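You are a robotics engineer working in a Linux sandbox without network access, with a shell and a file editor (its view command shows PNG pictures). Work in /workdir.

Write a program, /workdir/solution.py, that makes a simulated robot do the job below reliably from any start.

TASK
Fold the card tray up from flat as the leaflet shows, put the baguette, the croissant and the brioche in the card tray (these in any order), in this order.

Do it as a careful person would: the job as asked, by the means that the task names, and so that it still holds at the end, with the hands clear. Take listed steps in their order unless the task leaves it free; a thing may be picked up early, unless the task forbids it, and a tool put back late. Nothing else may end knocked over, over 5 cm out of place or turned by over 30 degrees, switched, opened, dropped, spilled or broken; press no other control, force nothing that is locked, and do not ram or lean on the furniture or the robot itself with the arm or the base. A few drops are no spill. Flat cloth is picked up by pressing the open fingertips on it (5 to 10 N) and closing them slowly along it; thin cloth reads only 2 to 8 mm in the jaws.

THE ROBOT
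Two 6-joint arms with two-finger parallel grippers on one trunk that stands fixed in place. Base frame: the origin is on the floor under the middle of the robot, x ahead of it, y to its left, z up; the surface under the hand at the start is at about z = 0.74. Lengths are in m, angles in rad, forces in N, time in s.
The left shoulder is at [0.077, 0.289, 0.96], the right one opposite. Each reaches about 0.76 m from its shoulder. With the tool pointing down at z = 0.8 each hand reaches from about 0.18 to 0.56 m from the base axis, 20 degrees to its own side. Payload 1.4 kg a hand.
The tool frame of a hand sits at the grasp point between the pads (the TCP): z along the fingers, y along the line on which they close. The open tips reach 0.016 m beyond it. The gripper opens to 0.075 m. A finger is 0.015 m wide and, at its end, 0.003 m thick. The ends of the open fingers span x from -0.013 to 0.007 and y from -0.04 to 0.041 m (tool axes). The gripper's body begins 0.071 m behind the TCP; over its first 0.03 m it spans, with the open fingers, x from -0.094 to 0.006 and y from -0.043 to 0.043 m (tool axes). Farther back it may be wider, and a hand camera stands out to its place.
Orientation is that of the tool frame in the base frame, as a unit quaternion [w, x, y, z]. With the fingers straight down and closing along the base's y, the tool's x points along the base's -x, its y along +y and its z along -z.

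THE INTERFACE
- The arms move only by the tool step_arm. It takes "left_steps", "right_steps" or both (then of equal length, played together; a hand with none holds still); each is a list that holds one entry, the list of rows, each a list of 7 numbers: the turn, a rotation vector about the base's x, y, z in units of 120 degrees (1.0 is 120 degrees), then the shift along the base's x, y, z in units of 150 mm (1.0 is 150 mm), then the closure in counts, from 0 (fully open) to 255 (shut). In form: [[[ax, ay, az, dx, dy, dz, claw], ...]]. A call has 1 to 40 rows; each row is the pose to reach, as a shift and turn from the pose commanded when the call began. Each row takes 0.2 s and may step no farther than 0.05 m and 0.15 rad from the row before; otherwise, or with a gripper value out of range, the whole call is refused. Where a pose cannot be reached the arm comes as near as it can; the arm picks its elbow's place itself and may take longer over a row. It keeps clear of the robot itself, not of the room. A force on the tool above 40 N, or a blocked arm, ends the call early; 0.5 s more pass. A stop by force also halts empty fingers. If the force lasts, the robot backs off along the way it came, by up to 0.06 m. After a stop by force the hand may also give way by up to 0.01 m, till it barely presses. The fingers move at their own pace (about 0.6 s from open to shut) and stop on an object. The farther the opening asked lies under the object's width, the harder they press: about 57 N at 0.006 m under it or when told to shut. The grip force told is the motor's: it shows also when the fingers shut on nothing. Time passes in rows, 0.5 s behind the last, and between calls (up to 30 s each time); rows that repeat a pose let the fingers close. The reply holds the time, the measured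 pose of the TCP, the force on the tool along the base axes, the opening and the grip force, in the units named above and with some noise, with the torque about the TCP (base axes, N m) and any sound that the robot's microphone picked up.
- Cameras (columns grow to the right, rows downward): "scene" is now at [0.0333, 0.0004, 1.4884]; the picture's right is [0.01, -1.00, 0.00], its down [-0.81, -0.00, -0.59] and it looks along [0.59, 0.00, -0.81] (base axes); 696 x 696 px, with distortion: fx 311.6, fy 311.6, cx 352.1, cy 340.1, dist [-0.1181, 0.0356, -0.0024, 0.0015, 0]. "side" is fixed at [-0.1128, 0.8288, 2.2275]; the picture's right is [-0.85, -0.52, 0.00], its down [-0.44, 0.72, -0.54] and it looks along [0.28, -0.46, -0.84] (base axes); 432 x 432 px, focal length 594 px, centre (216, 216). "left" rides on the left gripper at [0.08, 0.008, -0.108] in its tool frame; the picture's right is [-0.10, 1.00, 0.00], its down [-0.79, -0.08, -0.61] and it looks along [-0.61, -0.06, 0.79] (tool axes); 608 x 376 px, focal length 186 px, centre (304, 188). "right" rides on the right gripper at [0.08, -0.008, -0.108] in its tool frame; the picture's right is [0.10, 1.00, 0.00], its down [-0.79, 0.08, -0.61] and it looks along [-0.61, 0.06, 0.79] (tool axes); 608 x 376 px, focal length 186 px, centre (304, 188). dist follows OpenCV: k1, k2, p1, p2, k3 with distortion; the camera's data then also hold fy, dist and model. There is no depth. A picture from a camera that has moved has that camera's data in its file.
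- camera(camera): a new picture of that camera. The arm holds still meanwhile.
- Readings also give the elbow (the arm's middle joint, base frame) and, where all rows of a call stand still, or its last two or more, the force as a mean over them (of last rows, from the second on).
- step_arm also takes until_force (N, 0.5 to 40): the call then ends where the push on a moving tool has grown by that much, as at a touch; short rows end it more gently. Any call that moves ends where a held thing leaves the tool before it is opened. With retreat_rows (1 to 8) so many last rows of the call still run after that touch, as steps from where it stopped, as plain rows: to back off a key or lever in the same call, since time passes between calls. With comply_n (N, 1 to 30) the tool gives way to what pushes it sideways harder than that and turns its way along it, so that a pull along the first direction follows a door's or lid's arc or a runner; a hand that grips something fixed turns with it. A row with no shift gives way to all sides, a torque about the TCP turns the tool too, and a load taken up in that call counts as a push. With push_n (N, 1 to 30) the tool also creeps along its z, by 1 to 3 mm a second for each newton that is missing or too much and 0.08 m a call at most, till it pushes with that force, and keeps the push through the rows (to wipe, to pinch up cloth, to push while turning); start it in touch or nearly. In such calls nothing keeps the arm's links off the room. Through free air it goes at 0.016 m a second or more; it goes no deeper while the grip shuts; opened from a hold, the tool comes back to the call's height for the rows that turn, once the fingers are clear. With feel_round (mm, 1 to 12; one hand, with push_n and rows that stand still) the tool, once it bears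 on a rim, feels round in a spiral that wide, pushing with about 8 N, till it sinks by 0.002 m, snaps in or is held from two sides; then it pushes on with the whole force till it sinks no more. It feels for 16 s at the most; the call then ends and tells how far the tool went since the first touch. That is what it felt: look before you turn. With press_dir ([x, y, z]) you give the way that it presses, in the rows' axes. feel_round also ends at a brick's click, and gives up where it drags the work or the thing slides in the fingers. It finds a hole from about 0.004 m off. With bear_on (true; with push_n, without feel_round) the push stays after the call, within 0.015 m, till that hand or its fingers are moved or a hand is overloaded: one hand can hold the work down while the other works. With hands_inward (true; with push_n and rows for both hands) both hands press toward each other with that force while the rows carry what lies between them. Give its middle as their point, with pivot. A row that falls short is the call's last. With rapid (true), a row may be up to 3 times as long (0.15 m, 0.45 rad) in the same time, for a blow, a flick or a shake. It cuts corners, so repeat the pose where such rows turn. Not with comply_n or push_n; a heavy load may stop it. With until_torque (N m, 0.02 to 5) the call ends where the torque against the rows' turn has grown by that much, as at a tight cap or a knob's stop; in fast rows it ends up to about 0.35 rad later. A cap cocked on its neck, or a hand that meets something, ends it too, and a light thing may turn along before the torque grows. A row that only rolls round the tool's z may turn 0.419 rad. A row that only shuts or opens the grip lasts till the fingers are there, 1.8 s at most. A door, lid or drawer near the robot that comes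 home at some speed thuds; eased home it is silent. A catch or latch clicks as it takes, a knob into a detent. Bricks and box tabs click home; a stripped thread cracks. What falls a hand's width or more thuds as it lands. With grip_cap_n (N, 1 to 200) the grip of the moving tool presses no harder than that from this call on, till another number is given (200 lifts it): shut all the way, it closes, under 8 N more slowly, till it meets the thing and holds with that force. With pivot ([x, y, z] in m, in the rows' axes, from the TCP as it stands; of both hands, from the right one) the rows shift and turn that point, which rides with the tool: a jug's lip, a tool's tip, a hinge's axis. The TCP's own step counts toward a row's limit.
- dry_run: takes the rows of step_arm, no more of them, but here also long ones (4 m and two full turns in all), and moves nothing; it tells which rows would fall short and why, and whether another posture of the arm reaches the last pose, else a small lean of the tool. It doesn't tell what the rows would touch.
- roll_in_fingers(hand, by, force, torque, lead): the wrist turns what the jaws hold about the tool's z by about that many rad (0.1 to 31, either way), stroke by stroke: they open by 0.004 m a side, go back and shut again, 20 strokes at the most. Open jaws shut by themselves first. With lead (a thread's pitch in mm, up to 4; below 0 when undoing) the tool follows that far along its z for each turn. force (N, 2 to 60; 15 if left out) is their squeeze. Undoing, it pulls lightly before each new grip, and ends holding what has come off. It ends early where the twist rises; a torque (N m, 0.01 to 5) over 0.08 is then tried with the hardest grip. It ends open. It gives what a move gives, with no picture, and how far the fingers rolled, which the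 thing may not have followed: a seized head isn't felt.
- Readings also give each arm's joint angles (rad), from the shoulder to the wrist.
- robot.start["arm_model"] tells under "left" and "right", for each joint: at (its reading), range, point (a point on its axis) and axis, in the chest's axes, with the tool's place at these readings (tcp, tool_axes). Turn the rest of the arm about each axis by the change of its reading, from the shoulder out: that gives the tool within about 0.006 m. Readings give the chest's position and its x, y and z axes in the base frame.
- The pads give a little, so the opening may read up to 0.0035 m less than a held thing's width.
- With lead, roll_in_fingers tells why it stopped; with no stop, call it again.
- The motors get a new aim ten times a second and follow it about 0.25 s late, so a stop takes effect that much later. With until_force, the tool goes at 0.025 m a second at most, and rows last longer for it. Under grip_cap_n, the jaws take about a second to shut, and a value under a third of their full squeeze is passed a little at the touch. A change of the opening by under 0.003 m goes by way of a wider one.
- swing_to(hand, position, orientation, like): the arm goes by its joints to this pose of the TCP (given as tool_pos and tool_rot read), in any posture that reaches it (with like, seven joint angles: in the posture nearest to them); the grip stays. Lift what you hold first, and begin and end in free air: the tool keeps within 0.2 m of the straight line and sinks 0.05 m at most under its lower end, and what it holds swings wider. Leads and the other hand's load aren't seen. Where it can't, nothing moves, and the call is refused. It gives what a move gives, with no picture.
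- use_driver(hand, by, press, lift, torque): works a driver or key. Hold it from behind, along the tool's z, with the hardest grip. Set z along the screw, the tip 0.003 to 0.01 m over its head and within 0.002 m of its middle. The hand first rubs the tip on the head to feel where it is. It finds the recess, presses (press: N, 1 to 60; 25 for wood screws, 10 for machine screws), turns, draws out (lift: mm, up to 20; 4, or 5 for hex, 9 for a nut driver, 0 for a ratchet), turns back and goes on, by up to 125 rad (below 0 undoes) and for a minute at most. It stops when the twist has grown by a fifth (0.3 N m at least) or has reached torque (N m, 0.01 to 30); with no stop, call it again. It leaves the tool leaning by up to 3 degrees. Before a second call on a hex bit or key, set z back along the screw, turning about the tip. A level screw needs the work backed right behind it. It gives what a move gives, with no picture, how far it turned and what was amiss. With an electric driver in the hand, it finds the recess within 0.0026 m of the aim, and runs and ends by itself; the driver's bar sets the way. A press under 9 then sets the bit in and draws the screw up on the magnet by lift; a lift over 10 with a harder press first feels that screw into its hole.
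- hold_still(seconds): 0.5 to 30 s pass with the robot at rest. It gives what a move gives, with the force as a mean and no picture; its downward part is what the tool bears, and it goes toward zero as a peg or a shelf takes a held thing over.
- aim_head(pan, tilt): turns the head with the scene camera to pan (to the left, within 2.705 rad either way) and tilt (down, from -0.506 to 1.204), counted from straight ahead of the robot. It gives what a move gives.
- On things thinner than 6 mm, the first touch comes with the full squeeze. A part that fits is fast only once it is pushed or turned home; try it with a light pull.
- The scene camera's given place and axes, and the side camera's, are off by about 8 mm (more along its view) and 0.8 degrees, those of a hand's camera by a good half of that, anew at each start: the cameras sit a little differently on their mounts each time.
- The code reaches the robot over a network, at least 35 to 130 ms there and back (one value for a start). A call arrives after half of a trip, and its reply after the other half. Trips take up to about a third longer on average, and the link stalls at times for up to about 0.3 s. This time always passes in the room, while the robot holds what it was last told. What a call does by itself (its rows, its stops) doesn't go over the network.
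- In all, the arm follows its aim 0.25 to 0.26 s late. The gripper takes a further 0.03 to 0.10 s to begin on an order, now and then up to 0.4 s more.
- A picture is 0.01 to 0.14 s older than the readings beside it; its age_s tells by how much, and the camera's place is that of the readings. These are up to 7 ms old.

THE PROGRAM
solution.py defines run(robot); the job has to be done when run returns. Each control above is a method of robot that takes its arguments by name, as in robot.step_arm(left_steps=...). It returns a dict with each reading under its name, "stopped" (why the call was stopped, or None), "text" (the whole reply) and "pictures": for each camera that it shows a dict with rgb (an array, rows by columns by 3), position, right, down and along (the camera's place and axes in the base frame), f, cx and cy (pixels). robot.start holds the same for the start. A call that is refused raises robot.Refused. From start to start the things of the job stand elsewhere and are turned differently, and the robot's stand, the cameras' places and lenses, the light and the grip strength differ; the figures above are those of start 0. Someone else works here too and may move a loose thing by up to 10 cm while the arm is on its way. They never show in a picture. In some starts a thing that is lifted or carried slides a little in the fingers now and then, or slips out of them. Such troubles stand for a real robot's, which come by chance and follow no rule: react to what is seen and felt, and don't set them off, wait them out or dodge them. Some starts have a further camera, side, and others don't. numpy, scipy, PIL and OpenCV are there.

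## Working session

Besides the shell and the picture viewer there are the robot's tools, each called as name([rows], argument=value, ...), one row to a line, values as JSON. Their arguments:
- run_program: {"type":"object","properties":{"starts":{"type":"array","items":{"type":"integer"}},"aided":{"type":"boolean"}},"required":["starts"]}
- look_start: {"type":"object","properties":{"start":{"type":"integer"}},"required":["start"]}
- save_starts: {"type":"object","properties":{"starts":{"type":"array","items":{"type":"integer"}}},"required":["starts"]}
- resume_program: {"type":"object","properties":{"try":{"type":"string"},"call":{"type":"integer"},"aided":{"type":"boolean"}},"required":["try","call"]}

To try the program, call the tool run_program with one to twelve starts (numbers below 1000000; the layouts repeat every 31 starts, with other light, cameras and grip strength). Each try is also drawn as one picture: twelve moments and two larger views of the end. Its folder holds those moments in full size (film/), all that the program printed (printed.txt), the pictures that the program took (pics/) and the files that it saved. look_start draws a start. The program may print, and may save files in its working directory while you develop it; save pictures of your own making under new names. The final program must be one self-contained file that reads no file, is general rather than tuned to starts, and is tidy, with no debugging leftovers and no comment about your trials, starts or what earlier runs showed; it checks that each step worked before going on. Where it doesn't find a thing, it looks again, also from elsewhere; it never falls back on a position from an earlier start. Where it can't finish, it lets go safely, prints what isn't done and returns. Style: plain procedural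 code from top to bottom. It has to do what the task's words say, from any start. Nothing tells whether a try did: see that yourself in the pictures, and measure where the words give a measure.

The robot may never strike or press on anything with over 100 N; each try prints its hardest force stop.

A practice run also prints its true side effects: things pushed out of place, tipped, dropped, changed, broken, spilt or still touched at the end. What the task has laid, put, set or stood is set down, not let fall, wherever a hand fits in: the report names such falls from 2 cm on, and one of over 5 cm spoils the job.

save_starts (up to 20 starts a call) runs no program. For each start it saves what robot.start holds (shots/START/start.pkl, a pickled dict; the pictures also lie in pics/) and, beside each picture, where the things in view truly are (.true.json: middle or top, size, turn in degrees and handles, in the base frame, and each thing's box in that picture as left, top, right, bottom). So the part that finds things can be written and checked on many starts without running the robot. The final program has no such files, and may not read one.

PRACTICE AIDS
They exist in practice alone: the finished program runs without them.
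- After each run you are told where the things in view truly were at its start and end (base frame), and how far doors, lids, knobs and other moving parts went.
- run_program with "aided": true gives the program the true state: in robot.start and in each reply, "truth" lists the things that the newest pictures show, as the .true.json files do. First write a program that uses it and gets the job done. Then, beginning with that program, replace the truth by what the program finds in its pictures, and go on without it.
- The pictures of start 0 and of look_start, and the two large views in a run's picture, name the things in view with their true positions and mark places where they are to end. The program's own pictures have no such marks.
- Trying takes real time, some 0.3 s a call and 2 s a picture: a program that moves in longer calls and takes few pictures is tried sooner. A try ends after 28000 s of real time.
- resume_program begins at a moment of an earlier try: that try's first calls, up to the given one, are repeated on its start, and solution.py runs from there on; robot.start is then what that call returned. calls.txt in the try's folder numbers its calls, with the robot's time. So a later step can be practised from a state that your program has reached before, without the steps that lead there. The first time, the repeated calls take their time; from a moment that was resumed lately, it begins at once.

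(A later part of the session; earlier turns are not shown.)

```bash
cd /workdir; cat src/d_bread.py
```

```text
# ---------------------------------------------------------------- the bread

# Length, width and height of each bread, from the longest down, and its place (v, u) in the tray.
BREADS = {'baguette': (0.18, 0.044, 0.037), 'croissant': (0.111, 0.049, 0.037), 'brioche': (0.055, 0.055, 0.046)}
BERTHS = {'baguette': (0.043, 0), 'croissant': (-0.036, 0.035), 'brioche': (-0.036, -0.063)}
SQUEEZE = {'baguette': 6, 'croissant': 8, 'brioche': 4}
CARRY = 0.088


def loaf(name, yaw):
    """Points on a bread's crust, from its middle."""
    (c, s), (cross, up) = polar(np.arange(0, 181, 12)), polar(np.arange(0, 360, 20))
    girth = abs(s) ** (0.55 if name == 'baguette' else 1)
    points = np.stack(np.broadcast_arrays(c[:, None], np.outer(girth, cross), np.outer(girth, up)), -1)
    return (points.reshape(-1, 3) * BREADS[name] / 2) @ rz(yaw).T


def to_tray(place):
    return (place - S.tray[0]) @ S.tray[1]


def support(place):
    """The height of what a thing at this place of the tray frame lies on."""
    board = turned((S.tray[0] + S.tray[1] @ place)[:2] - S.board[0], -S.board[1])
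    return 0.011 if (abs(board) < BOARD[2]).all() else 0


def find_breads(c):
    """Middle and turn, in the tray frame, of each bread that the head camera shows."""
    level, eye, found = TABLE + 0.03, A(c['position']), {}
    value = cv2.morphologyEx(crust(top_view(c, level), c['white']), cv2.MORPH_CLOSE, disk(2))
    value[GRID[..., 0] < S.edge - 0.03] = 0
    for name in BREADS:
        shape = hull_of(loaf(name, 0))
        score, place, yaw = find_shape(value, shape)
        log('  bread', name, round(score, 2), place, yaw, TRUTH.get(name, {}).get('centre'), TRUTH.get(name, {}).get('yaw'))  #D
        if score > 0.25:
            cv2.fillPoly(value, [np.int32((CORNER - place - turned(shape * [1.1, 1.25], yaw))[:, ::-1] / CELL)], 0)
            height = support(to_tray(np.r_[place, level])) + BREADS[name][2] / 2
            place = eye + (np.r_[place, level] - eye) * (eye[2] - S.tray[0][2] - height) / (eye[2] - level)
            found[name] = to_tray(place), yaw - yaw_of(S.tray[1])
    return found


def see_bread(hand, c, middle, shape, reach, twist):
    """Middle and turn of the bread of this shape that the hand's camera should show within reach of here.

    The nearer it is to the camera, the larger it looks, so several sizes are tried.
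    """
    (origin, T), (axes, eye) = S.tray, eye_pose(hand)
    points, guess = middle + shape, origin + T @ middle
    shadow = eye + (points - eye) * ((eye[2] - middle[2]) / (eye[2] - points[:, 2]))[:, None]
    top = top_view(c, guess[2], (axes @ T.T, origin + T @ eye))
    dump('bread', hand, c)  #D
    value = cv2.morphologyEx(crust(top, S.white[hand]), cv2.MORPH_CLOSE, disk(2))
    value[~top.any(2)] = 0.4
    polygon, turns = hull_of((shadow - middle) @ T.T), range(-twist, twist + 1, 3)
    score, place, turn, size = max((search(value, size * polygon, turns, 3, (guess[:2], reach)) + (size,)
                                    for size in (0.94, 1, 1.06, 1.12, 1.2)), key=lambda found: found[0])
    S.seen = top, value, turned(size * polygon, turn) + place  #D
    seen_picture(guess)  #D
    log('  see', round(score, 2), size, (place - guess[:2]) * 1000, turn, place)  #D
    if score < 0.22:
        raise Trouble('a bread is not where it was')
    place = to_tray(np.r_[place, guess[2]])
    return np.r_[(eye + (place - eye) / np.sqrt(size))[:2], middle[2]], turn


def in_tray(name, middle, yaw):
    return (abs(middle + 0.85 * loaf(name, yaw))[:, :2] < [WALL, EAR]).all()


def elbow_room(name, breads, yaw):
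    """How far the open fingers round a bread stay from the other breads and from the tray's walls."""
    fingers = breads[name][0][:2] + turned(A(oblong(-0.01, 0.01, -0.04, 0.04)), yaw)
    others = [hull_of(middle + loaf(other, turn)) for other, (middle, turn) in breads.items() if other != name]
    return min(min([-cv2.pointPolygonTest(other, finger.tolist(), True) for other in others]
                   + [abs(cv2.pointPolygonTest(np.float32(oblong(-WALL, WALL, -EAR, EAR)), finger.tolist(), True))])
               for finger in fingers)


def berth_for(name, breads):
    """The middle of a bread once it is in the tray: its own place, or the nearest one that is free."""
    others = [hull_of(middle + loaf(other, turn)) for other, (middle, turn) in breads.items()
              if other != name and in_tray(other, middle, turn)]
    shape, slack = hull_of(loaf(name, 90)), EAR - 0.017 - BREADS[name][0] / 2

    def cost(place):
        room = min([0.012] + [-cv2.pointPolygonTest(other, point.tolist(), True)
                              for other in others for point in place + shape])
        return np.linalg.norm(place - BERTHS[name]) - 30 * room

    places = [A(place) for place in product(np.linspace(-0.045, 0.045, 7), np.linspace(-slack, slack, 9))]
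    return np.r_[min([A(BERTHS[name])] + places, key=cost), 0.001 + BREADS[name][2] / 2]


def tips_round(name, middle, R, width, deepest=0.016):
    """Where the fingertips belong round a bread: past its middle, but clear of what it lies on."""
    depth = (BREADS[name][2] / 2 - 0.002 - width / 2 * abs(R[2, 1])) / -R[2, 2]
    return middle + min(depth, deepest) * R[:, 2]


def reaches(hand, name, middle, tilts):
    """Those tilts (turn, pitch, roll) that reach a bread there and high above it, with a cost for stretching."""
    found = []
    for turn, pitch, roll in tilts:
        R = rz(turn) @ ry(pitch) @ rx(roll) @ DOWN
        targets = [on_tray(hand, tips_round(name, middle, R, 0.05) + z * UP, R) for z in (-0.005, CARRY + 0.01)]
        joints, stretch = zip(*(inverse(hand, *aim[:2]) for aim in targets))
        if max(stretch) < 0.92 and abs(A(joints)[:, 5]).max() < 1.85 and shapes(hand, targets, 0.92, False) is not None:
            found.append((15 * max(max(stretch) - 0.78, 0), turn, pitch, roll))
    return A(found).reshape(-1, 4).T


def best_grip(breads, name, hand):
    """Cost, the tool's axes at the bread and in the tray, and the bread's place there; None if out of reach."""
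    (middle, yaw), berth = breads[name], berth_for(name, breads)
    turns = range(0, 360, 20) if name == 'brioche' else (yaw, yaw + 180)
    tight = {turn: 200 * max(0.012 - elbow_room(name, breads, turn), 0) for turn in turns}
    take = reaches(hand, name, middle, product(turns, range(-48, 49, 8), range(-24, 25, 6)))
    leave = reaches(hand, name, berth, product((90, -90), range(-40, 41, 8), range(-18, 19, 6)))
    if not take.size or not leave.size:
        return None
    cost = (take[0] + [tight[turn] for turn in take[1]] + (take[2] / 30) ** 2 + (take[3] / 15) ** 2)[:, None]
    cost = cost + leave[0] + (leave[2] / 60) ** 2 + (leave[3] / 40) ** 2
    cost += ((take[2, :, None] - leave[2]) / 12) ** 2 + ((take[3, :, None] - leave[3]) / 20) ** 2
    i, j = np.unravel_index(cost.argmin(), cost.shape)
    log('  option', name, hand, round(cost.min(), 2), take[:, i].round(1), leave[:, j].round(1))  #D
    axes = [rz(turn) @ ry(pitch) @ rx(roll) @ DOWN for _, turn, pitch, roll in (take[:, i], leave[:, j])]
    return cost.min(), *axes, berth


def ferry(hand, place, R, **how):
    """Takes the hand to a place of the tray frame, along the table's near side, the wrist turning the free way."""
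    start, end = S.goal[hand], on_tray(hand, place, R)
    middle = (start[0] + end[0]) / 2
    middle[0] = min(middle[0], max(S.tray[0][0], 0.36))
    axes = forward(hand, (inverse(hand, *start)[0] + inverse(hand, *end[:2])[0]) / 2)[1]
    far = np.linalg.norm(start[0] - end[0]) > 0.12 or np.linalg.norm(vector_of(start[1] @ end[1].T)) > 1.2
    return go(hand, [target(middle, axes), end] if far else [end], **how)


def touch_down(hand, place, R, press=4):
    """Lowers the fingertips until they, or what they hold, touch; how far above the place that is."""
    go(hand, [on_tray(hand, place - 0.012 * R[:, 2], R)], step=0.012)
    go(hand, [on_tray(hand, place - 0.002 * UP, R, push=-press * UP)], least=4)
    log('  touch', where(hand), place * 1000, round(opening(hand), 4), S.last[hand + '_wrist_force'])  #D
    return tip_on_tray(hand)[2] - place[2]


def still_held(hand, name, reply):
    if reply['stopped'] or not 0.02 < opening(hand) < 0.068 or reply[hand + '_gripper_force'] < 0.8:
        raise Trouble('the %s is not in the fingers' % name)


def sight(hand, name, breads):
    """Brings the open fingers over a bread and puts its place right by what they see; gives the grip for it."""
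    for _ in range(4):
        grip, (middle, yaw) = best_grip(breads, name, hand), breads[name]
        if grip is None:
            raise Trouble('the %s is out of reach' % name)
        above = middle - 0.05 * grip[1][:, 2]
        ferry(hand, A([*above[:2], CARRY + 0.01]), grip[1], step=0.04, twist=0.13)
        go(hand, [on_tray(hand, above, grip[1], 0)], least=4)
        seen, turn = see_bread(hand, picture(hand), middle, loaf(name, yaw), 0.045, 0 if name == 'brioche' else 24)
        log('    true', TRUTH.get(name, {}).get('centre'), TRUTH.get(name, {}).get('yaw'))  #D
        breads[name] = seen, yaw + turn
        if np.linalg.norm(seen - middle) < 0.012:
            return rz(turn) @ grip[1], *grip[2:]
    raise Trouble('the %s does not lie still' % name)


def close_on(hand, name):
    """Closes the jaws on a bread. The croissant would give way under a steady force, so it is gripped by width."""
    for width in (0.0425, 0.039, 0.0355, 0.032) if name == 'croissant' else (0,):
        go(hand, [target(*S.goal[hand], claw_for(width))], least=8, grip_cap_n=SQUEEZE[name])
        for _ in range(8):
            before = opening(hand)
            reply = keep(S.robot.hold_still(seconds=0.6))
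            log('  gripped', where(hand), opening(hand), S.last[hand + '_gripper_force'])  #D
            if before - opening(hand) < 0.001:
                break
        if reply[hand + '_gripper_force'] > 2.6:
            break
    return reply


def pick(hand, name, middle, yaw, R):
    """Lowers the fingers round a bread, looks again and grips it gently; gives where the fingertips are."""
    go(hand, [on_tray(hand, middle - 0.045 * R[:, 2], R)], least=2)
    above = touch_down(hand, tips_round(name, middle, R, 0.075, 0.03), R)
    if above > 0.018:
        raise Trouble('the fingers do not get round the %s' % name)
    middle = middle + (above + 0.002) * UP
    middle = see_bread(hand, picture(hand), middle, loaf(name, yaw), 0.02, 0 if name == 'brioche' else 9)[0]
    place = tips_round(name, middle, R, BREADS[name][1])
    go(hand, [on_tray(hand, tip_on_tray(hand) + 0.002 * UP, R), on_tray(hand, place, R)], least=2)
    still_held(hand, name, close_on(hand, name))
    axes = axes_on_tray(hand)
    S.held = axes.T @ (middle - tip_on_tray(hand)) * [1, 0, 1], loaf(name, yaw) @ axes
    return place


def let_go(hand, R):
    place, width = tip_on_tray(hand), opening(hand) + 0.016
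    go(hand, [on_tray(hand, place, R, push=-UP)], least=2)
    for _ in range(4):
        go(hand, [on_tray(hand, place, R, claw_for(width))], least=4)
        if opening(hand) > min(width, 0.075) - 0.003:
            break
    log('  let go', opening(hand), S.last[hand + '_gripper_force'])  #D
    go(hand, [on_tray(hand, place - 0.05 * R[:, 2], R), on_tray(hand, place + 0.11 * UP - 0.02 * R[:, 2], R)], step=0.015)


def put(hand, name, berth, R, others):
    """Looks at the tray and at how the bread sits in the fingers, and sets it down on the tray's floor."""
    offset, shape = S.held
    still_held(hand, name, ferry(hand, A([*(berth - R @ offset)[:2], CARRY]), R, step=0.025, twist=0.1))
    for again in range(3):
        c = locate(hand, others + [tip_on_tray(hand) + (offset + 1.3 * shape) @ axes_on_tray(hand).T])
        tip, axes = tip_on_tray(hand), axes_on_tray(hand)
        middle, turn = see_bread(hand, c, tip + axes @ offset, shape @ axes.T, BREADS[name][0] / 10 + 0.006 * again, 6)
        offset = axes.T @ (middle - tip)
        place, R = berth - rz(-turn) @ R @ offset, rz(-turn) @ R
        shape = shape @ (axes.T @ rz(turn) @ axes).T
        down = [on_tray(hand, A([*place[:2], z]), R) for z in (CARRY, 0.06, 0.03)]
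        still_held(hand, name, go(hand, down, step=0.012, least=2))
        if touch_down(hand, place, R, 1.5) < 0.015:
            return let_go(hand, R)
        still_held(hand, name, go(hand, [on_tray(hand, A([*place[:2], CARRY]), R)], step=0.015))
    raise Trouble('the %s does not go down in the tray' % name)


def put_back(hand, place, R):
    """Sets a bread that is still in the fingers down where it was picked up or, failing that, right below the hand."""
    for again in range(4):
        if not 0.02 < opening(hand) < 0.068:
            return
        tip, axes = tip_on_tray(hand), axes_on_tray(hand)
        try:
            if again > 1:
                place, R = A([*tip[:2], support(tip) + 0.004]), axes
            elif np.linalg.norm((tip - place)[:2]) > 0.02:
                go(hand, [on_tray(hand, A([*tip[:2], CARRY]), axes)])
                ferry(hand, A([*place[:2], CARRY]), R, step=0.025, twist=0.1)
            touch_down(hand, place, R)
            return let_go(hand, R)
        except (Trouble, S.robot.Refused):
            settle(hand, *measured(hand))


def move_bread(breads, name, hand):
    """Takes a bread to the tray; if it cannot be put in, it goes back to where it was."""
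    if hand not in S.white:
        travel(hand, [on_tray(hand, z * UP, pointing(hand, 15, 10), 0) for z in (0.13, 0.09)])
        locate(hand)
    take, leave, berth = sight(hand, name, breads)
    place = pick(hand, name, *breads[name], take)
    others = [middle + 1.15 * loaf(other, yaw) for other, (middle, yaw) in breads.items()
              if other != name and in_tray(other, middle, yaw)]
    try:
        still_held(hand, name, go(hand, [on_tray(hand, A([*place[:2], CARRY]), take)], step=0.015))
        put(hand, name, berth, leave, others)
    except (Trouble, S.robot.Refused):
        put_back(hand, place, take)
        raise


def load():
    """Puts the breads in the tray one by one, and draws the board nearer for those that are too far away.

    It looks anew before each, and from elsewhere if it finds none to take.
    """
    tries, glance = {name: k / 2 for k, name in enumerate(BREADS)}, 0
    for _ in range(18):
        breads = find_breads(survey(glance))
        S.missing = [name for name in BREADS if name not in breads or not in_tray(name, *breads[name])]
        waiting = [name for name in S.missing if name in breads]
        grips = {(name, hand): best_grip(breads, name, hand) for name, hand in product(waiting, SIDE)}
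        costs = {key: grip[0] + 2 * tries[key[0]] + (key[1] == 'left') / 4 for key, grip in grips.items() if grip}
        too_far = max([0] + [(S.tray[0] + S.tray[1] @ breads[name][0])[0] - 0.61
                             for name in waiting if support(breads[name][0])])
        glance = 0 if costs or too_far > 0.04 else glance + 1
        if not S.missing or glance == len(GLANCES):
            return
        try:
            if too_far > 0.04 and min(costs.values(), default=np.inf) > 5.5:
                move_board(A([-too_far, -0.01]))
            elif costs:
                name, hand = min(costs, key=costs.get)
                tries[name] += 1
                log('BREAD', name, hand)  #D
                move_bread(breads, name, hand)
        except (Trouble, S.robot.Refused) as error:
            trouble()  #D
            back_off(error)
```

```bash
cd /workdir; ls runs/093_start41; grep -A60 "BREAD croissant left" runs/093_start41/log.txt | cut -c1-180; for s in 31; do grep -A40 "BREAD croissant" runs/093_start$s/log.txt | tail -32| cut -c1-180; done; grep -ril "broken" runs/*/ 2>/dev/null | head -20
```

```text
calls.txt
dump.pkl
film
film.png
log.txt
pics
printed.txt
see_344.png
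see_347.png
see_351.png
see_358.png
see_369.png
see_373.png
see_379.png
see_390.png
see_393.png
see_397.png
see_404.png
see_415.png
see_418.png
see_421.png
see_425.png
see_435.png
solution.py
BREAD croissant left
  option croissant left 0.28 [  0.  -88.9   0.    0. ] [  0 -90   0   0]
  see 0.57 0.94 [  7.9549 -14.7549] 6 [0.3475 0.125 ]
    true None None
  option croissant left 0.0 [  0.  -82.9   0.    0. ] [  0 -90   0   0]
  see 0.6 0.94 [-2.3961 15.357 ] -9 [0.345  0.1375]
    true None None
  option croissant left 0.0 [  0.  -91.9   0.    0. ] [  0 -90   0   0]
  see 0.58 0.94 [ 0.1421 -5.5965] 9 [0.345 0.13 ]
    true None None
  touch [-35.9  53.3   3.7] [-32.7889  52.1007   2.    ] 0.0748 [-1.2, 1.3, 8.8]
  see 0.56 0.94 [ 3.0217 -4.9857] 6 [0.3475 0.1225]
  gripped [-30.3  44.3   6.6] 0.046 0.1
  NOTE stopped in row 7 (left hand): the held thing left the tool; the commanded pose is now the measured one
  gripped [-30.3  43.2   6.1] 0.0397 1.0
  gripped [-27.1  41.4   7.2] 0.0363 3.2
   fit 101 176 0.065 [1.  0.1 0.3] [-3.6 -5.1 -4.6] []
  locate left [0.3808 0.0805 0.7443] [-0.5  0.6  0.9]
  see 0.42 0.94 [6.3216 2.6714] 6 [0.3425 0.1075]
  touch [-44.2  31.5   1.1] [-42.46    31.7527   4.5131] 0.0363 [-0.9, -0.5, 4.4]
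  let go 0.0523 0.1
   fit 349 513 0.163 [0.1 0.1 1.1] [ 8.   4.7 -0.4] []
survey [0.377  0.0753 0.741 ] -0.1 edge 0.246 board (array([ 0.4525, -0.25  ]), -38) None
  bread baguette 0.72 [0.415 0.075] -94 None None
  bread croissant 0.34 [0.3225 0.1125] -94 None None
  bread brioche 0.56 [0.3425 0.005 ] -72 None None
   fit 344 524 0.162 [0.1 0.1 1. ] [ 8.   4.7 -0.4] []
survey [0.377  0.0753 0.741 ] -0.0 edge 0.246 board (array([ 0.4525, -0.25  ]), -38) None
STEP return_board ()
survey [0.3809 0.0606 0.741 ] 0.4 edge 0.251 board (array([ 0.4625, -0.23  ]), -9) None
  bread baguette 0.52 [ 0.375  -0.2175] 82 None None
  bread croissant 0.49 [ 0.535  -0.2275] -89 None None
  bread brioche 0.51 [ 0.3475 -0.01  ] -72 None None
  option baguette left 3.61 [  1.2 261.6 -40.    6. ] [  0. -90. -40.   6.]
  option baguette right 0.43 [ 0.  81.6 -8.  -6. ] [  0.  90.  -8. -12.]
  option croissant right 0.36 [  0.   90.6 -16.    0. ] [  0.  90. -16.   0.]
--
BREAD croissant right
  option croissant right 0.36 [  0.   94.6 -16.    0. ] [  0.  90. -16.   0.]
  see 0.6 0.94 [  2.8773 -25.1744] -15 [ 0.54   -0.2575]
    true None None
  option croissant right 0.36 [  0.   79.6 -16.    0. ] [  0.  90. -16.   0.]
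  see 0.47 0.94 [-1.9366 -7.8133] 0 [ 0.5375 -0.2625]
    true None None
  touch [ 152.2 -318.     9.5] [ 157.5075 -316.4012   13.    ] 0.0748 [-2.8, -1.3, 5.7]
  see 0.53 0.94 [2.1906 4.1391] -9 [ 0.54  -0.255]
  gripped [ 158.4 -308.8   15. ] 0.0417 4.8
  gripped [ 158.4 -308.6   14.9] 0.0433 3.7
   fit 112 127 0.026 [ 0.4  0.1 -0.4] [-0.5 -8.  -0.9] []
  locate right [0.3796 0.0689 0.7449] [ 0.8 -0.1  0.4]
  see 0.44 0.94 [ 5.3985 -7.8782] 6 [0.3475 0.0825]
  touch [-40.2  49.9   8.2] [-40.1519  45.425    6.3102] 0.0432 [-2.7, -5.6, 2.3]
  let go 0.0589 0.0
   fit 338 614 0.168 [ 0.  -0.   0.6] [ 8.4  1.8 -0.4] []
survey [0.3791 0.0607 0.741 ] 0.4 edge 0.251 board (array([ 0.465, -0.23 ]), -10) None
  bread baguette 0.67 [0.415 0.065] -89 None None
  bread croissant 0.43 [0.33   0.1175] 74 None None
  bread brioche 0.57 [ 0.3475 -0.0075] -72 None None
   fit 337 608 0.168 [ 0.  -0.   0.6] [ 8.4  1.7 -0.4] []
survey [0.3791 0.0608 0.741 ] 0.4 edge 0.251 board (array([ 0.465, -0.23 ]), -10) None
STEP return_board ()
```

```bash
cd /workdir; cat runs/093_start45/log.txt | cut -c1-200 | head -90; sed -n '/^def calibrate/,$p' src/b_see.py
```

```text
   fit 302 304 0.0 [-0.2 -0.1 -0.9] [  7.2   6.9 -12.7] []
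survey [0.3864 0.1599 0.741 ] -13.1 edge 0.241 board (array([ 0.42  , -0.2275]), 73) None
STEP first_look ()
calib left [ 0.0118  0.0009 -0.0146]
   fit 74 101 0.024 [-1.7  1.8 -1.4] [ 9.7 20.3  9.4] []
  locate left [0.3724 0.1423 0.7316] [ 1.2 -2.2  1.4]
bias [-0.0141 -0.0175 -0.0127] 0.24124999999999996
   fit 301 305 0.0 [-0.2 -0.1  0.1] [-0.   0.2 -0. ] []
survey [0.3725 0.1423 0.741 ] -13.1 edge 0.229 board (array([ 0.4075, -0.245 ]), 73) None
shift [0.375 0.14 ] [ 0.0025 -0.0023] 13.13166897549639
plan 1.11 [ 0.    -0.14   0.001] [16. -8. 14.]
calib right [ 0.0057 -0.001  -0.0085]
   fit 312 338 0.003 [ 2.  -1.9  0.4] [-24.7  -5.6   1.6] []
  locate right [0.3978 0.1421 0.7394] [-1.5  2.3 -0.4]
   fit 76 106 0.048 [-0.2 -0.7  0.1] [ 1.1 -6.3  1.3] []
  locate left [0.3729 0.1487 0.7302] [ 1.6 -1.6  1.3]
   fit 337 338 0.0 [-0.2  0.  -0.7] [ 1.4  0.9 -0. ] []
survey [0.371  0.1417 0.741 ] -3.3 edge 0.226 board (array([ 0.405, -0.245]), 73) None
shift [0.375 0.135] [ 0.004  -0.0067] 3.2711082911314047
plan 1.11 [ 0.    -0.14   0.001] [ 15. -10.   5.]
   fit 334 365 0.001 [-0.1 -0.1  0.1] [-25.2  -1.   -0.6] []
  locate right [0.3962 0.1413 0.74  ] [-1.4  2.5 -0.5]
   fit 79 118 0.079 [ 0.1  0.  -0.5] [-0.9 -1.   1.6] []
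TROUBLE fold_wall the tray is not where it was
   fit 335 337 0.0 [-0.2  0.  -0.7] [ 1.4  0.7 -0. ] []
survey [0.371  0.1418 0.741 ] -3.3 edge 0.226 board (array([ 0.405, -0.245]), 73) None
shift [0.375 0.135] [ 0.004  -0.0068] 3.2998425500874298
plan 1.11 [ 0.    -0.14   0.001] [ 15. -10.   5.]
   fit 331 358 0.0 [ 0. -0. -0.] [-24.9  -0.5  -0.2] []
  locate right [0.3959 0.1409 0.7402] [-1.4  2.5 -0.5]
   fit 77 116 0.08 [ 0.2 -0.  -0.6] [-0.3 -1.8  2.1] []
TROUBLE fold_wall the tray is not where it was
   fit 337 337 0.0 [-0.2  0.  -0.7] [ 1.4  0.8 -0. ] []
survey [0.371  0.1418 0.741 ] -3.3 edge 0.226 board (array([ 0.405, -0.245]), 73) None
shift [0.387 0.135] [ 0.016  -0.0068] 3.2734444129073332
plan 1.11 [ 0.    -0.14   0.001] [ 15. -10.   5.]
   fit 321 349 0.0 [-0.  0. -0.] [-24.8  -0.7   0.4] []
  locate right [0.3958 0.1411 0.7398] [-1.4  2.4 -0.5]
   fit 74 113 0.084 [ 0.1  0.  -0.6] [-0.  -1.3  1.8] []
TROUBLE fold_wall the tray is not where it was
   fit 338 338 0.0 [-0.2  0.  -0.7] [ 1.5  0.7 -0. ] []
survey [0.371  0.1418 0.741 ] -3.3 edge 0.226 board (array([ 0.4075, -0.245 ]), 73) None
shift [0.397 0.13 ] [ 0.026  -0.0118] 3.289950761320432
plan 1.11 [ 0.    -0.14   0.001] [ 15. -10.   5.]
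   fit 336 359 0.001 [ 0.  0. -0.] [-25.1  -0.8  -0.5] []
  locate right [0.3961 0.1412 0.7403] [-1.4  2.4 -0.5]
   fit 79 118 0.082 [ 0.1  0.1 -0.4] [-1.3 -1.4  2.1] []
TROUBLE fold_wall the tray is not where it was
   fit 336 336 0.0 [-0.2  0.  -0.7] [ 1.5  0.9 -0. ] []
survey [0.371  0.1417 0.741 ] -3.3 edge 0.226 board (array([ 0.405 , -0.2425]), 75) None
shift [0.381 0.135] [ 0.01   -0.0067] 3.2709683181145275
plan 1.11 [ 0.    -0.14   0.001] [ 15. -10.   5.]
   fit 340 365 0.001 [ 0.   0.  -0.1] [-24.5  -1.    0.2] []
  locate right [0.3955 0.1414 0.7401] [-1.5  2.4 -0.4]
   fit 78 119 0.082 [ 0.1 -0.  -0.4] [-0.  -0.7  1.3] []
TROUBLE fold_wall the tray is not where it was
   fit 342 343 0.0 [-0.2  0.  -0.7] [ 1.5  0.9 -0.1] []
survey [0.3709 0.1417 0.741 ] -3.3 edge 0.226 board (array([ 0.405, -0.245]), 73) None
shift [0.365 0.14 ] [-0.0059 -0.0017] 3.2720887418488394
plan 1.11 [ 0.    -0.14   0.001] [ 15. -10.   5.]
   fit 325 346 0.001 [-0.   0.  -0.1] [-24.9  -1.    0.2] []
  locate right [0.3958 0.1413 0.7399] [-1.4  2.4 -0.3]
   fit 80 116 0.081 [ 0.   0.1 -0.6] [-0.3 -0.7  1.2] []
TROUBLE fold_wall the tray is not where it was
def calibrate(hand):
    """Finds where the camera sits on the hand from the open fingertips in its pictures."""
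    (p, R), shots = S.goal[hand], []
    for offset in (0.014, -0.014, 0):
        go(hand, [target(p + [0, offset, 0], R, 0)], least=3)
        shots.append(picture(hand))
    c, brightest = shots[-1], np.max([shot['rgb'] for shot in shots], 0)
    (p, R), (axes, place) = measured(hand), camera_pose(c)
    axes, place = axes @ R, R.T @ (place - p)
    tips = A([[0.006, side * (opening(hand) / 2 + 0.002), 0.016] for side in (-1, 1)])
    seen = A([apex(brightest, guess) for guess in project(c, tips, (axes, place))])
    shift = least_squares(lambda x: (project(c, tips, (axes, place + x)) - seen).ravel(), np.zeros(3), x_scale=0.001).x
    log('calib', hand, shift)  #D
    S.eye[hand] = axes, place + shift * (np.linalg.norm(shift) < 0.016)
    return c


def eye_pose(hand):
    """The hand camera's pose in the tray frame."""
    (axes, place), R = S.eye[hand], axes_on_tray(hand)
    return axes @ R.T, tip_on_tray(hand) + R @ (place - TIP)


def locate(hand, hidden=()):
    """Finds, with the hand's camera, where the tray lies by this hand's readings and how they tilt the tool."""
    c = picture(hand) if hand in S.eye else calibrate(hand)
    spread = [0.005] * 6 if hand in S.white else [0.04] * 3 + [0.01] * 3
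    if S.loading:
        spread = [0.003] * 3 + [0.005, 0.005, 0.001]
    dump('locate', hand, c)  #D
    fit = fit_tray(c, eye_pose(hand), tip_on_tray(hand), spread, 40, hidden)
    if fit is None:
        raise Trouble('the tray is not where it was')
    view, S.white[hand] = fit[0], c['white']
    (p, R), (axes, place), T = measured(hand), S.eye[hand], S.frame[hand][1]
    true = view[0].T @ axes
    S.tilt[hand] = R @ (T @ true).T
    S.frame[hand] = p + R @ TIP - T @ (view[1] + true @ (TIP - place)), T
    if not S.loading:
        S.height[hand] = S.frame[hand][0][2] - S.tray[0][2]
    log('  locate', hand, S.frame[hand][0], np.degrees(vector_of(S.tilt[hand])).round(1))  #D
    return c


# ---------------------------------------------------------------- the table from the head camera

TABLE, CELL, CORNER, CELLS = 0.74, 0.0025, A([1.0, 0.8]), (360, 600)
GRID = CORNER - np.moveaxis(np.indices(CELLS), 0, -1) * CELL
ANYWHERE = (0, 0), np.inf
BOARD = A(oblong(-0.12, 0.12, -0.105, 0.105))
GLANCES = [(0, 0), (-0.25, -0.1), (0.25, 0.1), (0, 0.2)]


def top_view(c, z, pose=None):
    """The picture laid on the level z: rows run toward the robot, columns to its right."""
    pixels = project(c, np.insert(GRID, 2, z, axis=2), pose).astype(np.float32)
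    return cv2.remap(c['rgb'], pixels[..., 0], pixels[..., 1], cv2.INTER_LINEAR).astype(np.float32)


def turned(polygon, yaw):
    return polygon @ rz(yaw)[:2, :2].T


def disk(radius):
    return cv2.getStructuringElement(cv2.MORPH_ELLIPSE, (2 * radius + 1, 2 * radius + 1))


def hull_of(points):
    return cv2.convexHull(np.float32(points[:, :2]))[:, 0]


def footprint(angles):
    """The tray's outline from above when it is folded by these angles."""
    return hull_of(np.vstack([folded(name, angles) for name in PANELS]))


def search(value, polygon, yaws, rim, near):
    """Score, place and turn at which the value just inside the polygon most exceeds that just outside."""
    half, best = int(np.linalg.norm(polygon, axis=1).max() / CELL) + rim + 2, (-np.inf,)
    far = np.linalg.norm(GRID - near[0], axis=2) > near[1]
    for yaw in yaws:
        inside = np.zeros((2 * half + 1, 2 * half + 1), np.uint8)
        cv2.fillPoly(inside, [np.int32((half - turned(polygon, yaw)[:, ::-1] / CELL) * 16)], 1, shift=4)
        inner, outer = inside - cv2.erode(inside, disk(rim)), cv2.dilate(inside, disk(rim)) - inside
        score = cv2.filter2D(value, -1, inner / inner.sum() - outer / outer.sum(), borderType=cv2.BORDER_REPLICATE)
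        score[far] = -1
        if score.max() > best[0]:
            best = float(score.max()), GRID.reshape(-1, 2)[score.argmax()], yaw
    return best


def find_shape(value, polygon, near=ANYWHERE):
    yaw = search(value, polygon, range(-90, 90, 6), 5, near)[2]
    return search(value, polygon, range(yaw - 5, yaw + 6), 3, near)


def parking(hand):
    return A([0.2, SIDE[hand] * 0.5, 0.92]), rz(SIDE[hand] * 30) @ DOWN


def park(hand):
    p, R = S.goal[hand]
    if np.linalg.norm(p - parking(hand)[0]) > 0.01:
        travel(hand, [target([*p[:2], max(p[2], 0.88)], R), target(*parking(hand))])


def survey(first=0):
    """Finds the tray, the table's front edge and the bread board, with both hands out of the way.

    The head takes one glance after another, from the given one on, till it sees the tray.
    """
    for hand in SIDE:
        park(hand)
    for pan, tilt in GLANCES[first:] + GLANCES[:first]:
        if pan or tilt or S.head_turned:
            keep(S.robot.aim_head(pan=pan, tilt=0.94 + tilt))
            S.head_turned = bool(pan or tilt)
        c = picture('scene')
        dump('scene', None, c)  #D
        c['position'] = A(c['position']) + S.bias
        top, (axes, place) = np.log(top_view(c, TABLE + 0.03 * S.loading) + 8), camera_pose(c)
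        top -= np.median(top[100:280, 150:450], (0, 1))
        pale, grey = np.clip(top[..., 2], 0, 0.7), np.clip(top[..., 2] - top[..., 0], 0, 0.4)
        near = (S.tray[0][:2], 0.17 + 0.5 * abs(tilt)) if S.tray else ANYWHERE
        _, origin, yaw = find_shape(grey + pale * (not S.loading), footprint(S.angle), near)
        origin, T = np.r_[origin, TABLE + 0.001], rz(yaw)
        spread = [0.002, 0.002, 0.1, 0.03, 0.03, 0.0002 if S.tray else 0.008]
        fit = fit_tray(c, (axes @ T, T.T @ (place - origin)), np.zeros(3), spread, 16)
        if fit is not None:
            break
    else:
        raise Trouble('the tray is not to be seen')
    view = fit[0]
    T = axes.T @ view[0]
    origin = place - T @ view[1]
    c['position'] += UP * (TABLE + 0.001 - origin[2])
    if not S.tray:
        S.bias[2] = TABLE + 0.001 - origin[2]
    S.tray = np.r_[origin[:2], TABLE + 0.001], rz(yaw_of(T))
    S.frame = {hand: (S.tray[0] + S.height[hand] * UP, S.tray[1]) for hand in SIDE}
    wood = np.clip(warmth(top_view(c, TABLE) / c['white']), 0, 0.3)[:, 170:470]
    S.edge = CORNER[0] - CELL * (np.sort(wood[220:-4] - wood[224:], 1)[:, 120:280].mean(1).argmax() + 221.5)
    top = top_view(c, TABLE + 0.012)
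    red = np.log(top[..., 0] + 5)
    dark = np.clip(np.median(red[warmth(top / c['white']) > 0.3]) - red, 0.1, 0.6)
    dark = np.float32(dark * (1 + (warmth(top / c['white']) > 0.03)))
    S.board = find_shape(np.maximum(dark, crust(top, c['white'])), BOARD)[1:]
    log('survey', S.tray[0], round(yaw_of(T), 1), 'edge', round(S.edge, 3), 'board', S.board, TRUTH.get('wooden bread board', {}).get('centre')); ang()  #D
    return c
```

```bash
cd /workdir; cat src/a_arm.py
```

```text
"""Folds the card tray from its flat blank and puts the three breads in it.

Tray frame: origin in the middle of the base, x (v) across the tray and away from the robot,
y (u) along the tray and to the left, z up. Angles are in degrees, except those of the joints.
"""
import re
from itertools import product
from types import SimpleNamespace

import cv2
import numpy as np
from scipy.ndimage import map_coordinates
from scipy.optimize import least_squares
from scipy.spatial.transform import Rotation

A = np.array
UP = A([0, 0, 1.0])
DOWN = np.diag([-1.0, 1, -1])
SIDE = {'left': 1, 'right': -1}
OTHER = {'left': 'right', 'right': 'left'}

# The arm: link lengths, joint ranges, joint stiffness (N m/rad) and the lag that friction causes (rad).
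UPPER, FORE, FORE_OFFSET, WRIST = 0.264, 0.245, 0.0603, 0.0739
TOOL = A([0.044, 0, 0.1662])
TIP = A([0.001, 0, 0.016])
LOW = A([-2.583, -1.535, 0.035, -1.535, 0.035, -2.059])
HIGH = A([3.019, 2.059, 3.054, 1.535, 3.106, 2.059])
STIFFNESS = A([80, 80, 80, 15, 12, 10.0])
LAG = A([7, 19, 16, 17, 14, 13]) * 1e-3

# Balls that cover forearm, wrist and hand: link, centre and radius in mm.
BALLS = A([[0, -5, -7, -13, 44], [0, -2, 3, -67, 47], [0, 0, 0, -120, 35], [0, 30, 0, -180, 40],
           [0, 60, -10, -256, 66], [1, 10, -19, 21, 20], [1, -55, 2, -25, 32], [1, -71, -18, 4, 21],
           [1, 10, -7, -69, 46], [2, 3, 19, -5, 53], [3, -107, 43, -87, 4], [3, -81, -22, -103, 16],
           [3, -34, 21, -91, 14], [3, -26, -56, -86, 6], [3, 121, -15, -132, 4], [3, -29, 66, -38, 14],
           [3, -3, -60, -18, 12], [3, 56, 1, -118, 13]]) * [1, 0.001, 0.001, 0.001, 0.001]

# Kept clear round the trunk's axis, and the farthest that a pressing hand is aimed past its place.
TRUNK, STRAIN = 0.142, 0.118

# Points on the underside of the gripper's body and on its camera, in the tool frame.
HULL = A([(x, y, z) for x in np.linspace(-0.094, 0.006, 6) for y in np.linspace(-0.043, 0.043, 5)
          for z in (-0.071, -0.1, -0.13)] + [(x, y, -0.095) for x in (0.06, 0.09, 0.11) for y in (-0.025, 0.025)]
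         + [(x * t, y * t, -0.071 * t) for x in (-0.08, -0.04, 0) for y in (-0.025, 0.025) for t in (0.55, 0.8)])

# What is known of the robot and the scene; begin() sets it up.
S = SimpleNamespace()


class Trouble(Exception):
    """A move was stopped, or a step did not work."""


# ---------------------------------------------------------------- geometry and kinematics

def turn_of(vector):
    return Rotation.from_rotvec(vector).as_matrix()


def vector_of(R):
    return Rotation.from_matrix(R).as_rotvec()


def polar(angle):
    return A([np.cos(np.radians(angle)), np.sin(np.radians(angle))])


def bearing(x, y):
    return (np.degrees(np.arctan2(y, x)) + 60) % 360 - 60


def rx(angle):
    c, s = polar(angle)
    return A([[1, 0, 0], [0, c, -s], [0, s, c]])


def ry(angle):
    c, s = polar(angle)
    return A([[c, 0, s], [0, 1, 0], [-s, 0, c]])


def rz(angle):
    c, s = polar(angle)
    return A([[c, -s, 0], [s, c, 0], [0, 0, 1]])


def yaw_of(R):
    return np.degrees(np.arctan2(R[1, 0], R[0, 0]))


def links(hand, joints):
    """Axes and origin of the forearm, the two wrist links and the tool."""
    s, q = SIDE[hand], np.degrees(joints)
    base = rz(-s * q[0])
    fore = base @ ry(q[1] + q[2])
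    wrist = fore @ ry(q[3])
    roll = wrist @ rx(-s * (q[4] - 90))
    tool = roll @ rz(-s * q[5])
    elbow = A([0.06, s * 0.3, 0.9595]) + base @ ([0.02, 0, 0] + ry(q[1]) @ [0, 0, UPPER])
    first = elbow + fore @ [-FORE_OFFSET, 0, FORE]
    second = first + wrist @ [0, 0, WRIST]
    return [(first, fore), (second, wrist), (second, roll), (second + tool @ TOOL, tool)]


def forward(hand, joints):
    return links(hand, joints)[-1]


def inverse(hand, p, R, straightest=1.0):
    """Joint angles for a pose of the TCP, and the cosine of the elbow's bend (over 1: out of reach)."""
    s = SIDE[hand]
    w = p - R @ TOOL - [0.06, s * 0.3, 0.9595]
    heading = np.arctan2(w[1], w[0])
    local = rz(-np.degrees(heading)) @ R
    pitch = np.arctan2(local[0, 2], local[2, 2]) % (2 * np.pi)
    tilt = -np.arcsin(np.clip(local[1, 2], -1, 1))
    roll = np.radians(yaw_of(rx(-np.degrees(tilt)) @ ry(-np.degrees(pitch)) @ local))
    r, z = np.hypot(w[0], w[1]) - 0.02 - WRIST * np.sin(pitch), w[2] - WRIST * np.cos(pitch)
    lower = np.hypot(FORE, FORE_OFFSET)
    stretch = (r * r + z * z - UPPER ** 2 - lower ** 2) / (2 * UPPER * lower)
    bend = np.arccos(np.clip(stretch, -1, straightest))
    shoulder = np.arctan2(r, z) - np.arctan2(lower * np.sin(bend), UPPER + lower * np.cos(bend))
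    elbow = bend + np.arctan2(FORE_OFFSET, FORE)
    return A([-s * heading, shoulder, elbow, pitch - shoulder - elbow, np.pi / 2 - s * tilt, -s * roll]), stretch


def in_range(joints):
    return np.clip(joints, LOW + 0.015, HIGH - 0.015)


def tip_jacobian(hand, joints):
    def tip(q):
        p, R = forward(hand, q)
        return p + R @ TIP
    return (A([tip(joints + step) for step in np.eye(6) * 1e-5]) - tip(joints)).T / 1e-5


def wind_up(hand, joints, push):
    """How far the soft joints must be aimed past their place for the tip to push like this."""
    return tip_jacobian(hand, joints).T @ push / STIFFNESS if np.any(push) else np.zeros(6)


def balls(hand, joints):
    frames = A([np.c_[R * [1, SIDE[hand], 1], p] for p, R in links(hand, joints)])
    return np.einsum('kij,kj->ki', frames[BALLS[:, 0].astype(int)], np.c_[BALLS[:, 1:4], np.ones(len(BALLS))])


def shapes(hand, targets, farthest=0.88, careful=True):
    """The arm's balls at these targets, as it stands and as it is aimed; None if one is out of reach."""
    found = []
    for p, R, _, push in targets:
        joints, stretch = inverse(hand, p, R)
        for q in (joints, joints + wind_up(hand, joints, push)):
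            if stretch > farthest or (q < LOW + 0.04).any() or (q > HIGH - 0.04).any():
                return None
            found.append(balls(hand, q))
        if (np.hypot(*found[-2][:, :2].T) - BALLS[:, 4]).min() < TRUNK or careful and brushes(hand, p, R):
            return None
    return A(found)


def gap(one, other):
    apart = np.linalg.norm(one[:, None, :, None] - other[None, :, None], axis=-1)
    return (apart - BALLS[:, 4:] - BALLS[:, 4]).min()


def row(hand, p, R, claw):
    p0, R0 = S.aim[hand]
    return [*(vector_of(R @ R0.T) / np.radians(120)).tolist(), *((p - p0) / 0.15).tolist(), claw]


def passes(hand, targets, shape):
    """Whether the arm keeps clear of the robot's body at these targets, with a little to spare."""
    if (shape[..., 0] - BALLS[:, 4]).min() > 0.22:
        return True
    rows = [row(hand, A([0.36, SIDE[hand] * 0.25, 0.88]), targets[0][1], 0)]
    rows += [row(hand, p - [0.007, 0, 0], R, 0) for p, R, _, _ in targets]
    return 'body' not in S.robot.dry_run(**{hand + '_steps': [rows]})['text']


def plan(hand, rest, *works, careful=True):
    """Picks an option (cost, key, targets) for the other hand and for each of this hand's works, arms apart."""
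    def reachable(arm, options):
        found = [(cost, key, targets, shapes(arm, targets, careful=careful)) for cost, key, targets in options]
        return [option for option in found if option[3] is not None]

    def price(option, other):
        room = gap(option[3], other[3])
        return option[0] + 100 * max(0.018 - room, 0) if room > 0.004 else np.inf

    rest, works = reachable(OTHER[hand], rest), [reachable(hand, work) for work in works]
    own = A([other[0] for other in rest])
    prices = [A([[price(option, other) for option in work] for other in rest]) for work in works]
    while rest and all(works):
        totals = own + sum(table.min(1) for table in prices)
        k = totals.argmin()
        if totals[k] == np.inf:
            break
        picks = [table[k].argmin() for table in prices]
        if not passes(OTHER[hand], *rest[k][2:]):
            own[k] = np.inf
        for table, work, pick in zip(prices, works, picks):
            if not passes(hand, *work[pick][2:]):
                table[:, pick] = np.inf
        if own[k] + sum(table[k, pick] for table, pick in zip(prices, picks)) < np.inf:
            log('plan', round(totals[k],2), rest[k][1][0], np.round(np.degrees(vector_of(rest[k][1][1]@DOWN))))  #D
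            return [rest[k][1]] + [work[pick][1] for work, pick in zip(works, picks)]
        log('plan: body')  #D
    raise Trouble('the two hands cannot both reach the tray')


# ---------------------------------------------------------------- moving

def keep(reply):
    if 'left_tool_pos' in reply:
        S.last = reply
    S.clicks += sum(line.count('click') for line in reply.get('text', '').splitlines() if line.startswith('heard'))
    note(reply)  #D
    return reply


def measured(hand):
    w, x, y, z = S.last[hand + '_tool_rot']
    return A(S.last[hand + '_tool_pos']), Rotation.from_quat([x, y, z, w]).as_matrix()


def opening(hand):
    return S.last[hand + '_opening']


def claw_for(width):
    return int(np.clip(round(255 * (1 - width / 0.075)), 0, 255))


def settle(hand, p, R):
    """Notes that the hand is aimed at this pose and pushes on nothing."""
    S.aim[hand] = S.goal[hand] = (A(p, float), R)
    S.push[hand], S.wound[hand] = np.zeros(3), np.zeros(6)


def check(reply):
    if reply['stopped'] or 'out of reach' in reply['text']:
        for hand in SIDE:
            settle(hand, *measured(hand))
        raise Trouble(reply['stopped'] or 'a pose is out of reach')


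def swing(hand, p, R):
    x, y, z, w = Rotation.from_matrix(R).as_quat().tolist()
    like = np.insert(inverse(hand, A(p), R)[0], 2, 0).tolist()
    reply = keep(S.robot.swing_to(hand=hand, position=A(p, float).tolist(), orientation=[w, x, y, z], like=like))
    settle(hand, p, R)
    check(reply)


def target(p, R, claw=None, push=(0, 0, 0)):
    return A(p, float), R, claw, A(push, float)


def between(a, b, count):
    turn = vector_of(b[1] @ a[1].T)
    return [(a[0] + (b[0] - a[0]) * t, turn_of(turn * t) @ a[1], b[2], a[3] + (b[3] - a[3]) * t)
            for t in np.arange(1, count + 1) / count]


def subdivide(starts, paths, step, twist, ramp, least):
    """Rows through the targets of each hand, in step with one another."""
    rows = {hand: [starts[hand]] for hand in paths}
    for targets in zip(*paths.values()):
        legs = {hand: (rows[hand][-1], (p, R, rows[hand][-1][2] if claw is None else claw, push))
                for hand, (p, R, claw, push) in zip(paths, targets)}
        count = max(max(np.linalg.norm(b[0] - a[0]) / step, np.linalg.norm(vector_of(b[1] @ a[1].T)) / twist,
                        np.linalg.norm(b[3] - a[3]) / ramp, least) for a, b in legs.values())
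        for hand, (a, b) in legs.items():
            rows[hand] += between(a, b, int(np.ceil(count - 1e-6)))
    return {hand: rows[hand][1:] for hand in paths}


def lead(hand, rows, gain):
    """Aims that make the soft, rubbing joints follow the rows and push as the rows ask. The elbow stays bent."""
    now = inverse(hand, *measured(hand))[0]
    aim = inverse(hand, *S.aim[hand])[0] - S.wound[hand]
    lag, aims = LAG * gain, []
    for p, R, claw, push in rows:
        wanted = inverse(hand, p, R, 0.945)[0]
        moving = abs(wanted - now) > 3e-4
        aim = np.where(moving, wanted + lag * np.sign(wanted - now), np.clip(aim, wanted - lag, wanted + lag))
        now = np.where(moving, wanted, now)
        S.wound[hand] = wind_up(hand, wanted, push)
        aims.append(target(*forward(hand, in_range(aim + S.wound[hand])), claw))
    return aims


def off_the_body(hand, aims):
    """The aims, moved out a little where the arm would meet the robot's body."""
    room = A([(balls(hand, inverse(hand, p, R)[0])[:, 0] - BALLS[:, 4]).min() for p, R, _, _ in aims])
    near = sorted(k for k in np.argsort(room)[:40] if room[k] < (0.22 if aims[k][0][2] < 0.87 else 0.1))
    for _ in range(8 if near else 0):
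        rows = [row(hand, aims[k][0] - [0.004, 0, 0], *aims[k][1:3]) for k in near]
        text = S.robot.dry_run(**{hand + '_steps': [rows]})['text']
        short = re.search(r'row (\d+): [^;]*body; short by ([\d.]+)', text)
        if not short:
            break
        worst = near[int(short[1]) - 1]
        log('  nudge', hand, worst, len(aims), round(room[worst], 3), short[2])  #D
        for k in near:
            if abs(k - worst) < 3 or room[k] < room[worst] + 0.005:
                aims[k][0][0] += np.clip(float(short[2]) - 0.002, 0.003, 0.01)
    return aims


def play(paths, step=0.02, twist=0.08, ramp=3.0, least=1, gain=0.9, **options):
    """Moves hands through their targets (TCP, axes, claw, push). A hand left out keeps its push."""
    rows = subdivide({h: (*S.goal[h], S.claw[h], S.push[h]) for h in paths}, paths, step, twist, ramp, least)
    aims = subdivide({h: target(*S.aim[h], S.claw[h]) for h in paths},
                     {h: off_the_body(h, lead(h, rows[h], gain)) for h in paths}, 0.048, 0.145, 1, 1)
    for hand in paths:
        S.goal[hand], S.push[hand] = rows[hand][-1][:2], rows[hand][-1][3]
    for first in range(0, len(aims[hand]), 40):
        steps = {}
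        for hand in paths:
            part = aims[hand][first:first + 40]
            steps[hand + '_steps'] = [[row(hand, *aim[:3]) for aim in part]]
            S.aim[hand], S.claw[hand] = part[-1][:2], part[-1][2]
        reply = keep(S.robot.step_arm(**steps, **options))
        if 'left the tool' in (reply['stopped'] or ''):
            bearing_down = {h: [target(*S.goal[h], push=S.push[h])] for h in SIDE if h not in paths and S.push[h].any()}
            for hand in SIDE:
                settle(hand, *measured(hand))
            for _ in range(3):
                if not bearing_down or not play(bearing_down, gain=0)['stopped']:
                    break
            return reply
        check(reply)
    return reply


def go(hand, targets, **how):
    return play({hand: targets}, **how)


def travel(hand, targets):
    return go(hand, targets, step=0.04, twist=0.13)


def picture(camera):
    return {**keep(S.robot.camera(camera=camera))['pictures'][camera], 'name': camera}


def give(R, push):
    """How far the fingertip stays behind its reading when it pushes."""
    return 0.0003 * push - 0.0002 * R[:, 2] * (R[:, 2] @ push)


def on_tray(hand, place, R, claw=None, push=(0, 0, 0), point=TIP):
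    """Target that brings a point of the tool to a place; place, axes and push are in the tray frame."""
    origin, T = S.frame[hand]
    push, axes = A(push, float), S.tilt[hand] @ T @ R
    return target(origin + T @ (place + give(R, push) - R @ (point - TIP)) - axes @ TIP, axes, claw, T @ push)


def axes_on_tray(hand):
    return S.frame[hand][1].T @ S.tilt[hand].T @ measured(hand)[1]


def tip_on_tray(hand, point=TIP):
    (origin, T), (p, R) = S.frame[hand], measured(hand)
    return T.T @ (p + R @ TIP - give(R, S.push[hand]) - origin) + axes_on_tray(hand) @ (point - TIP)


def pointing(hand, lean=0, pitch=0, yaw=0):
    """Fingers down and closing along the tray (yaw 90: across it), leaning to the hand's side and to the robot."""
    return ry(-pitch) @ rx(-SIDE[hand] * lean) @ rz(-SIDE[hand] * yaw) @ DOWN
```

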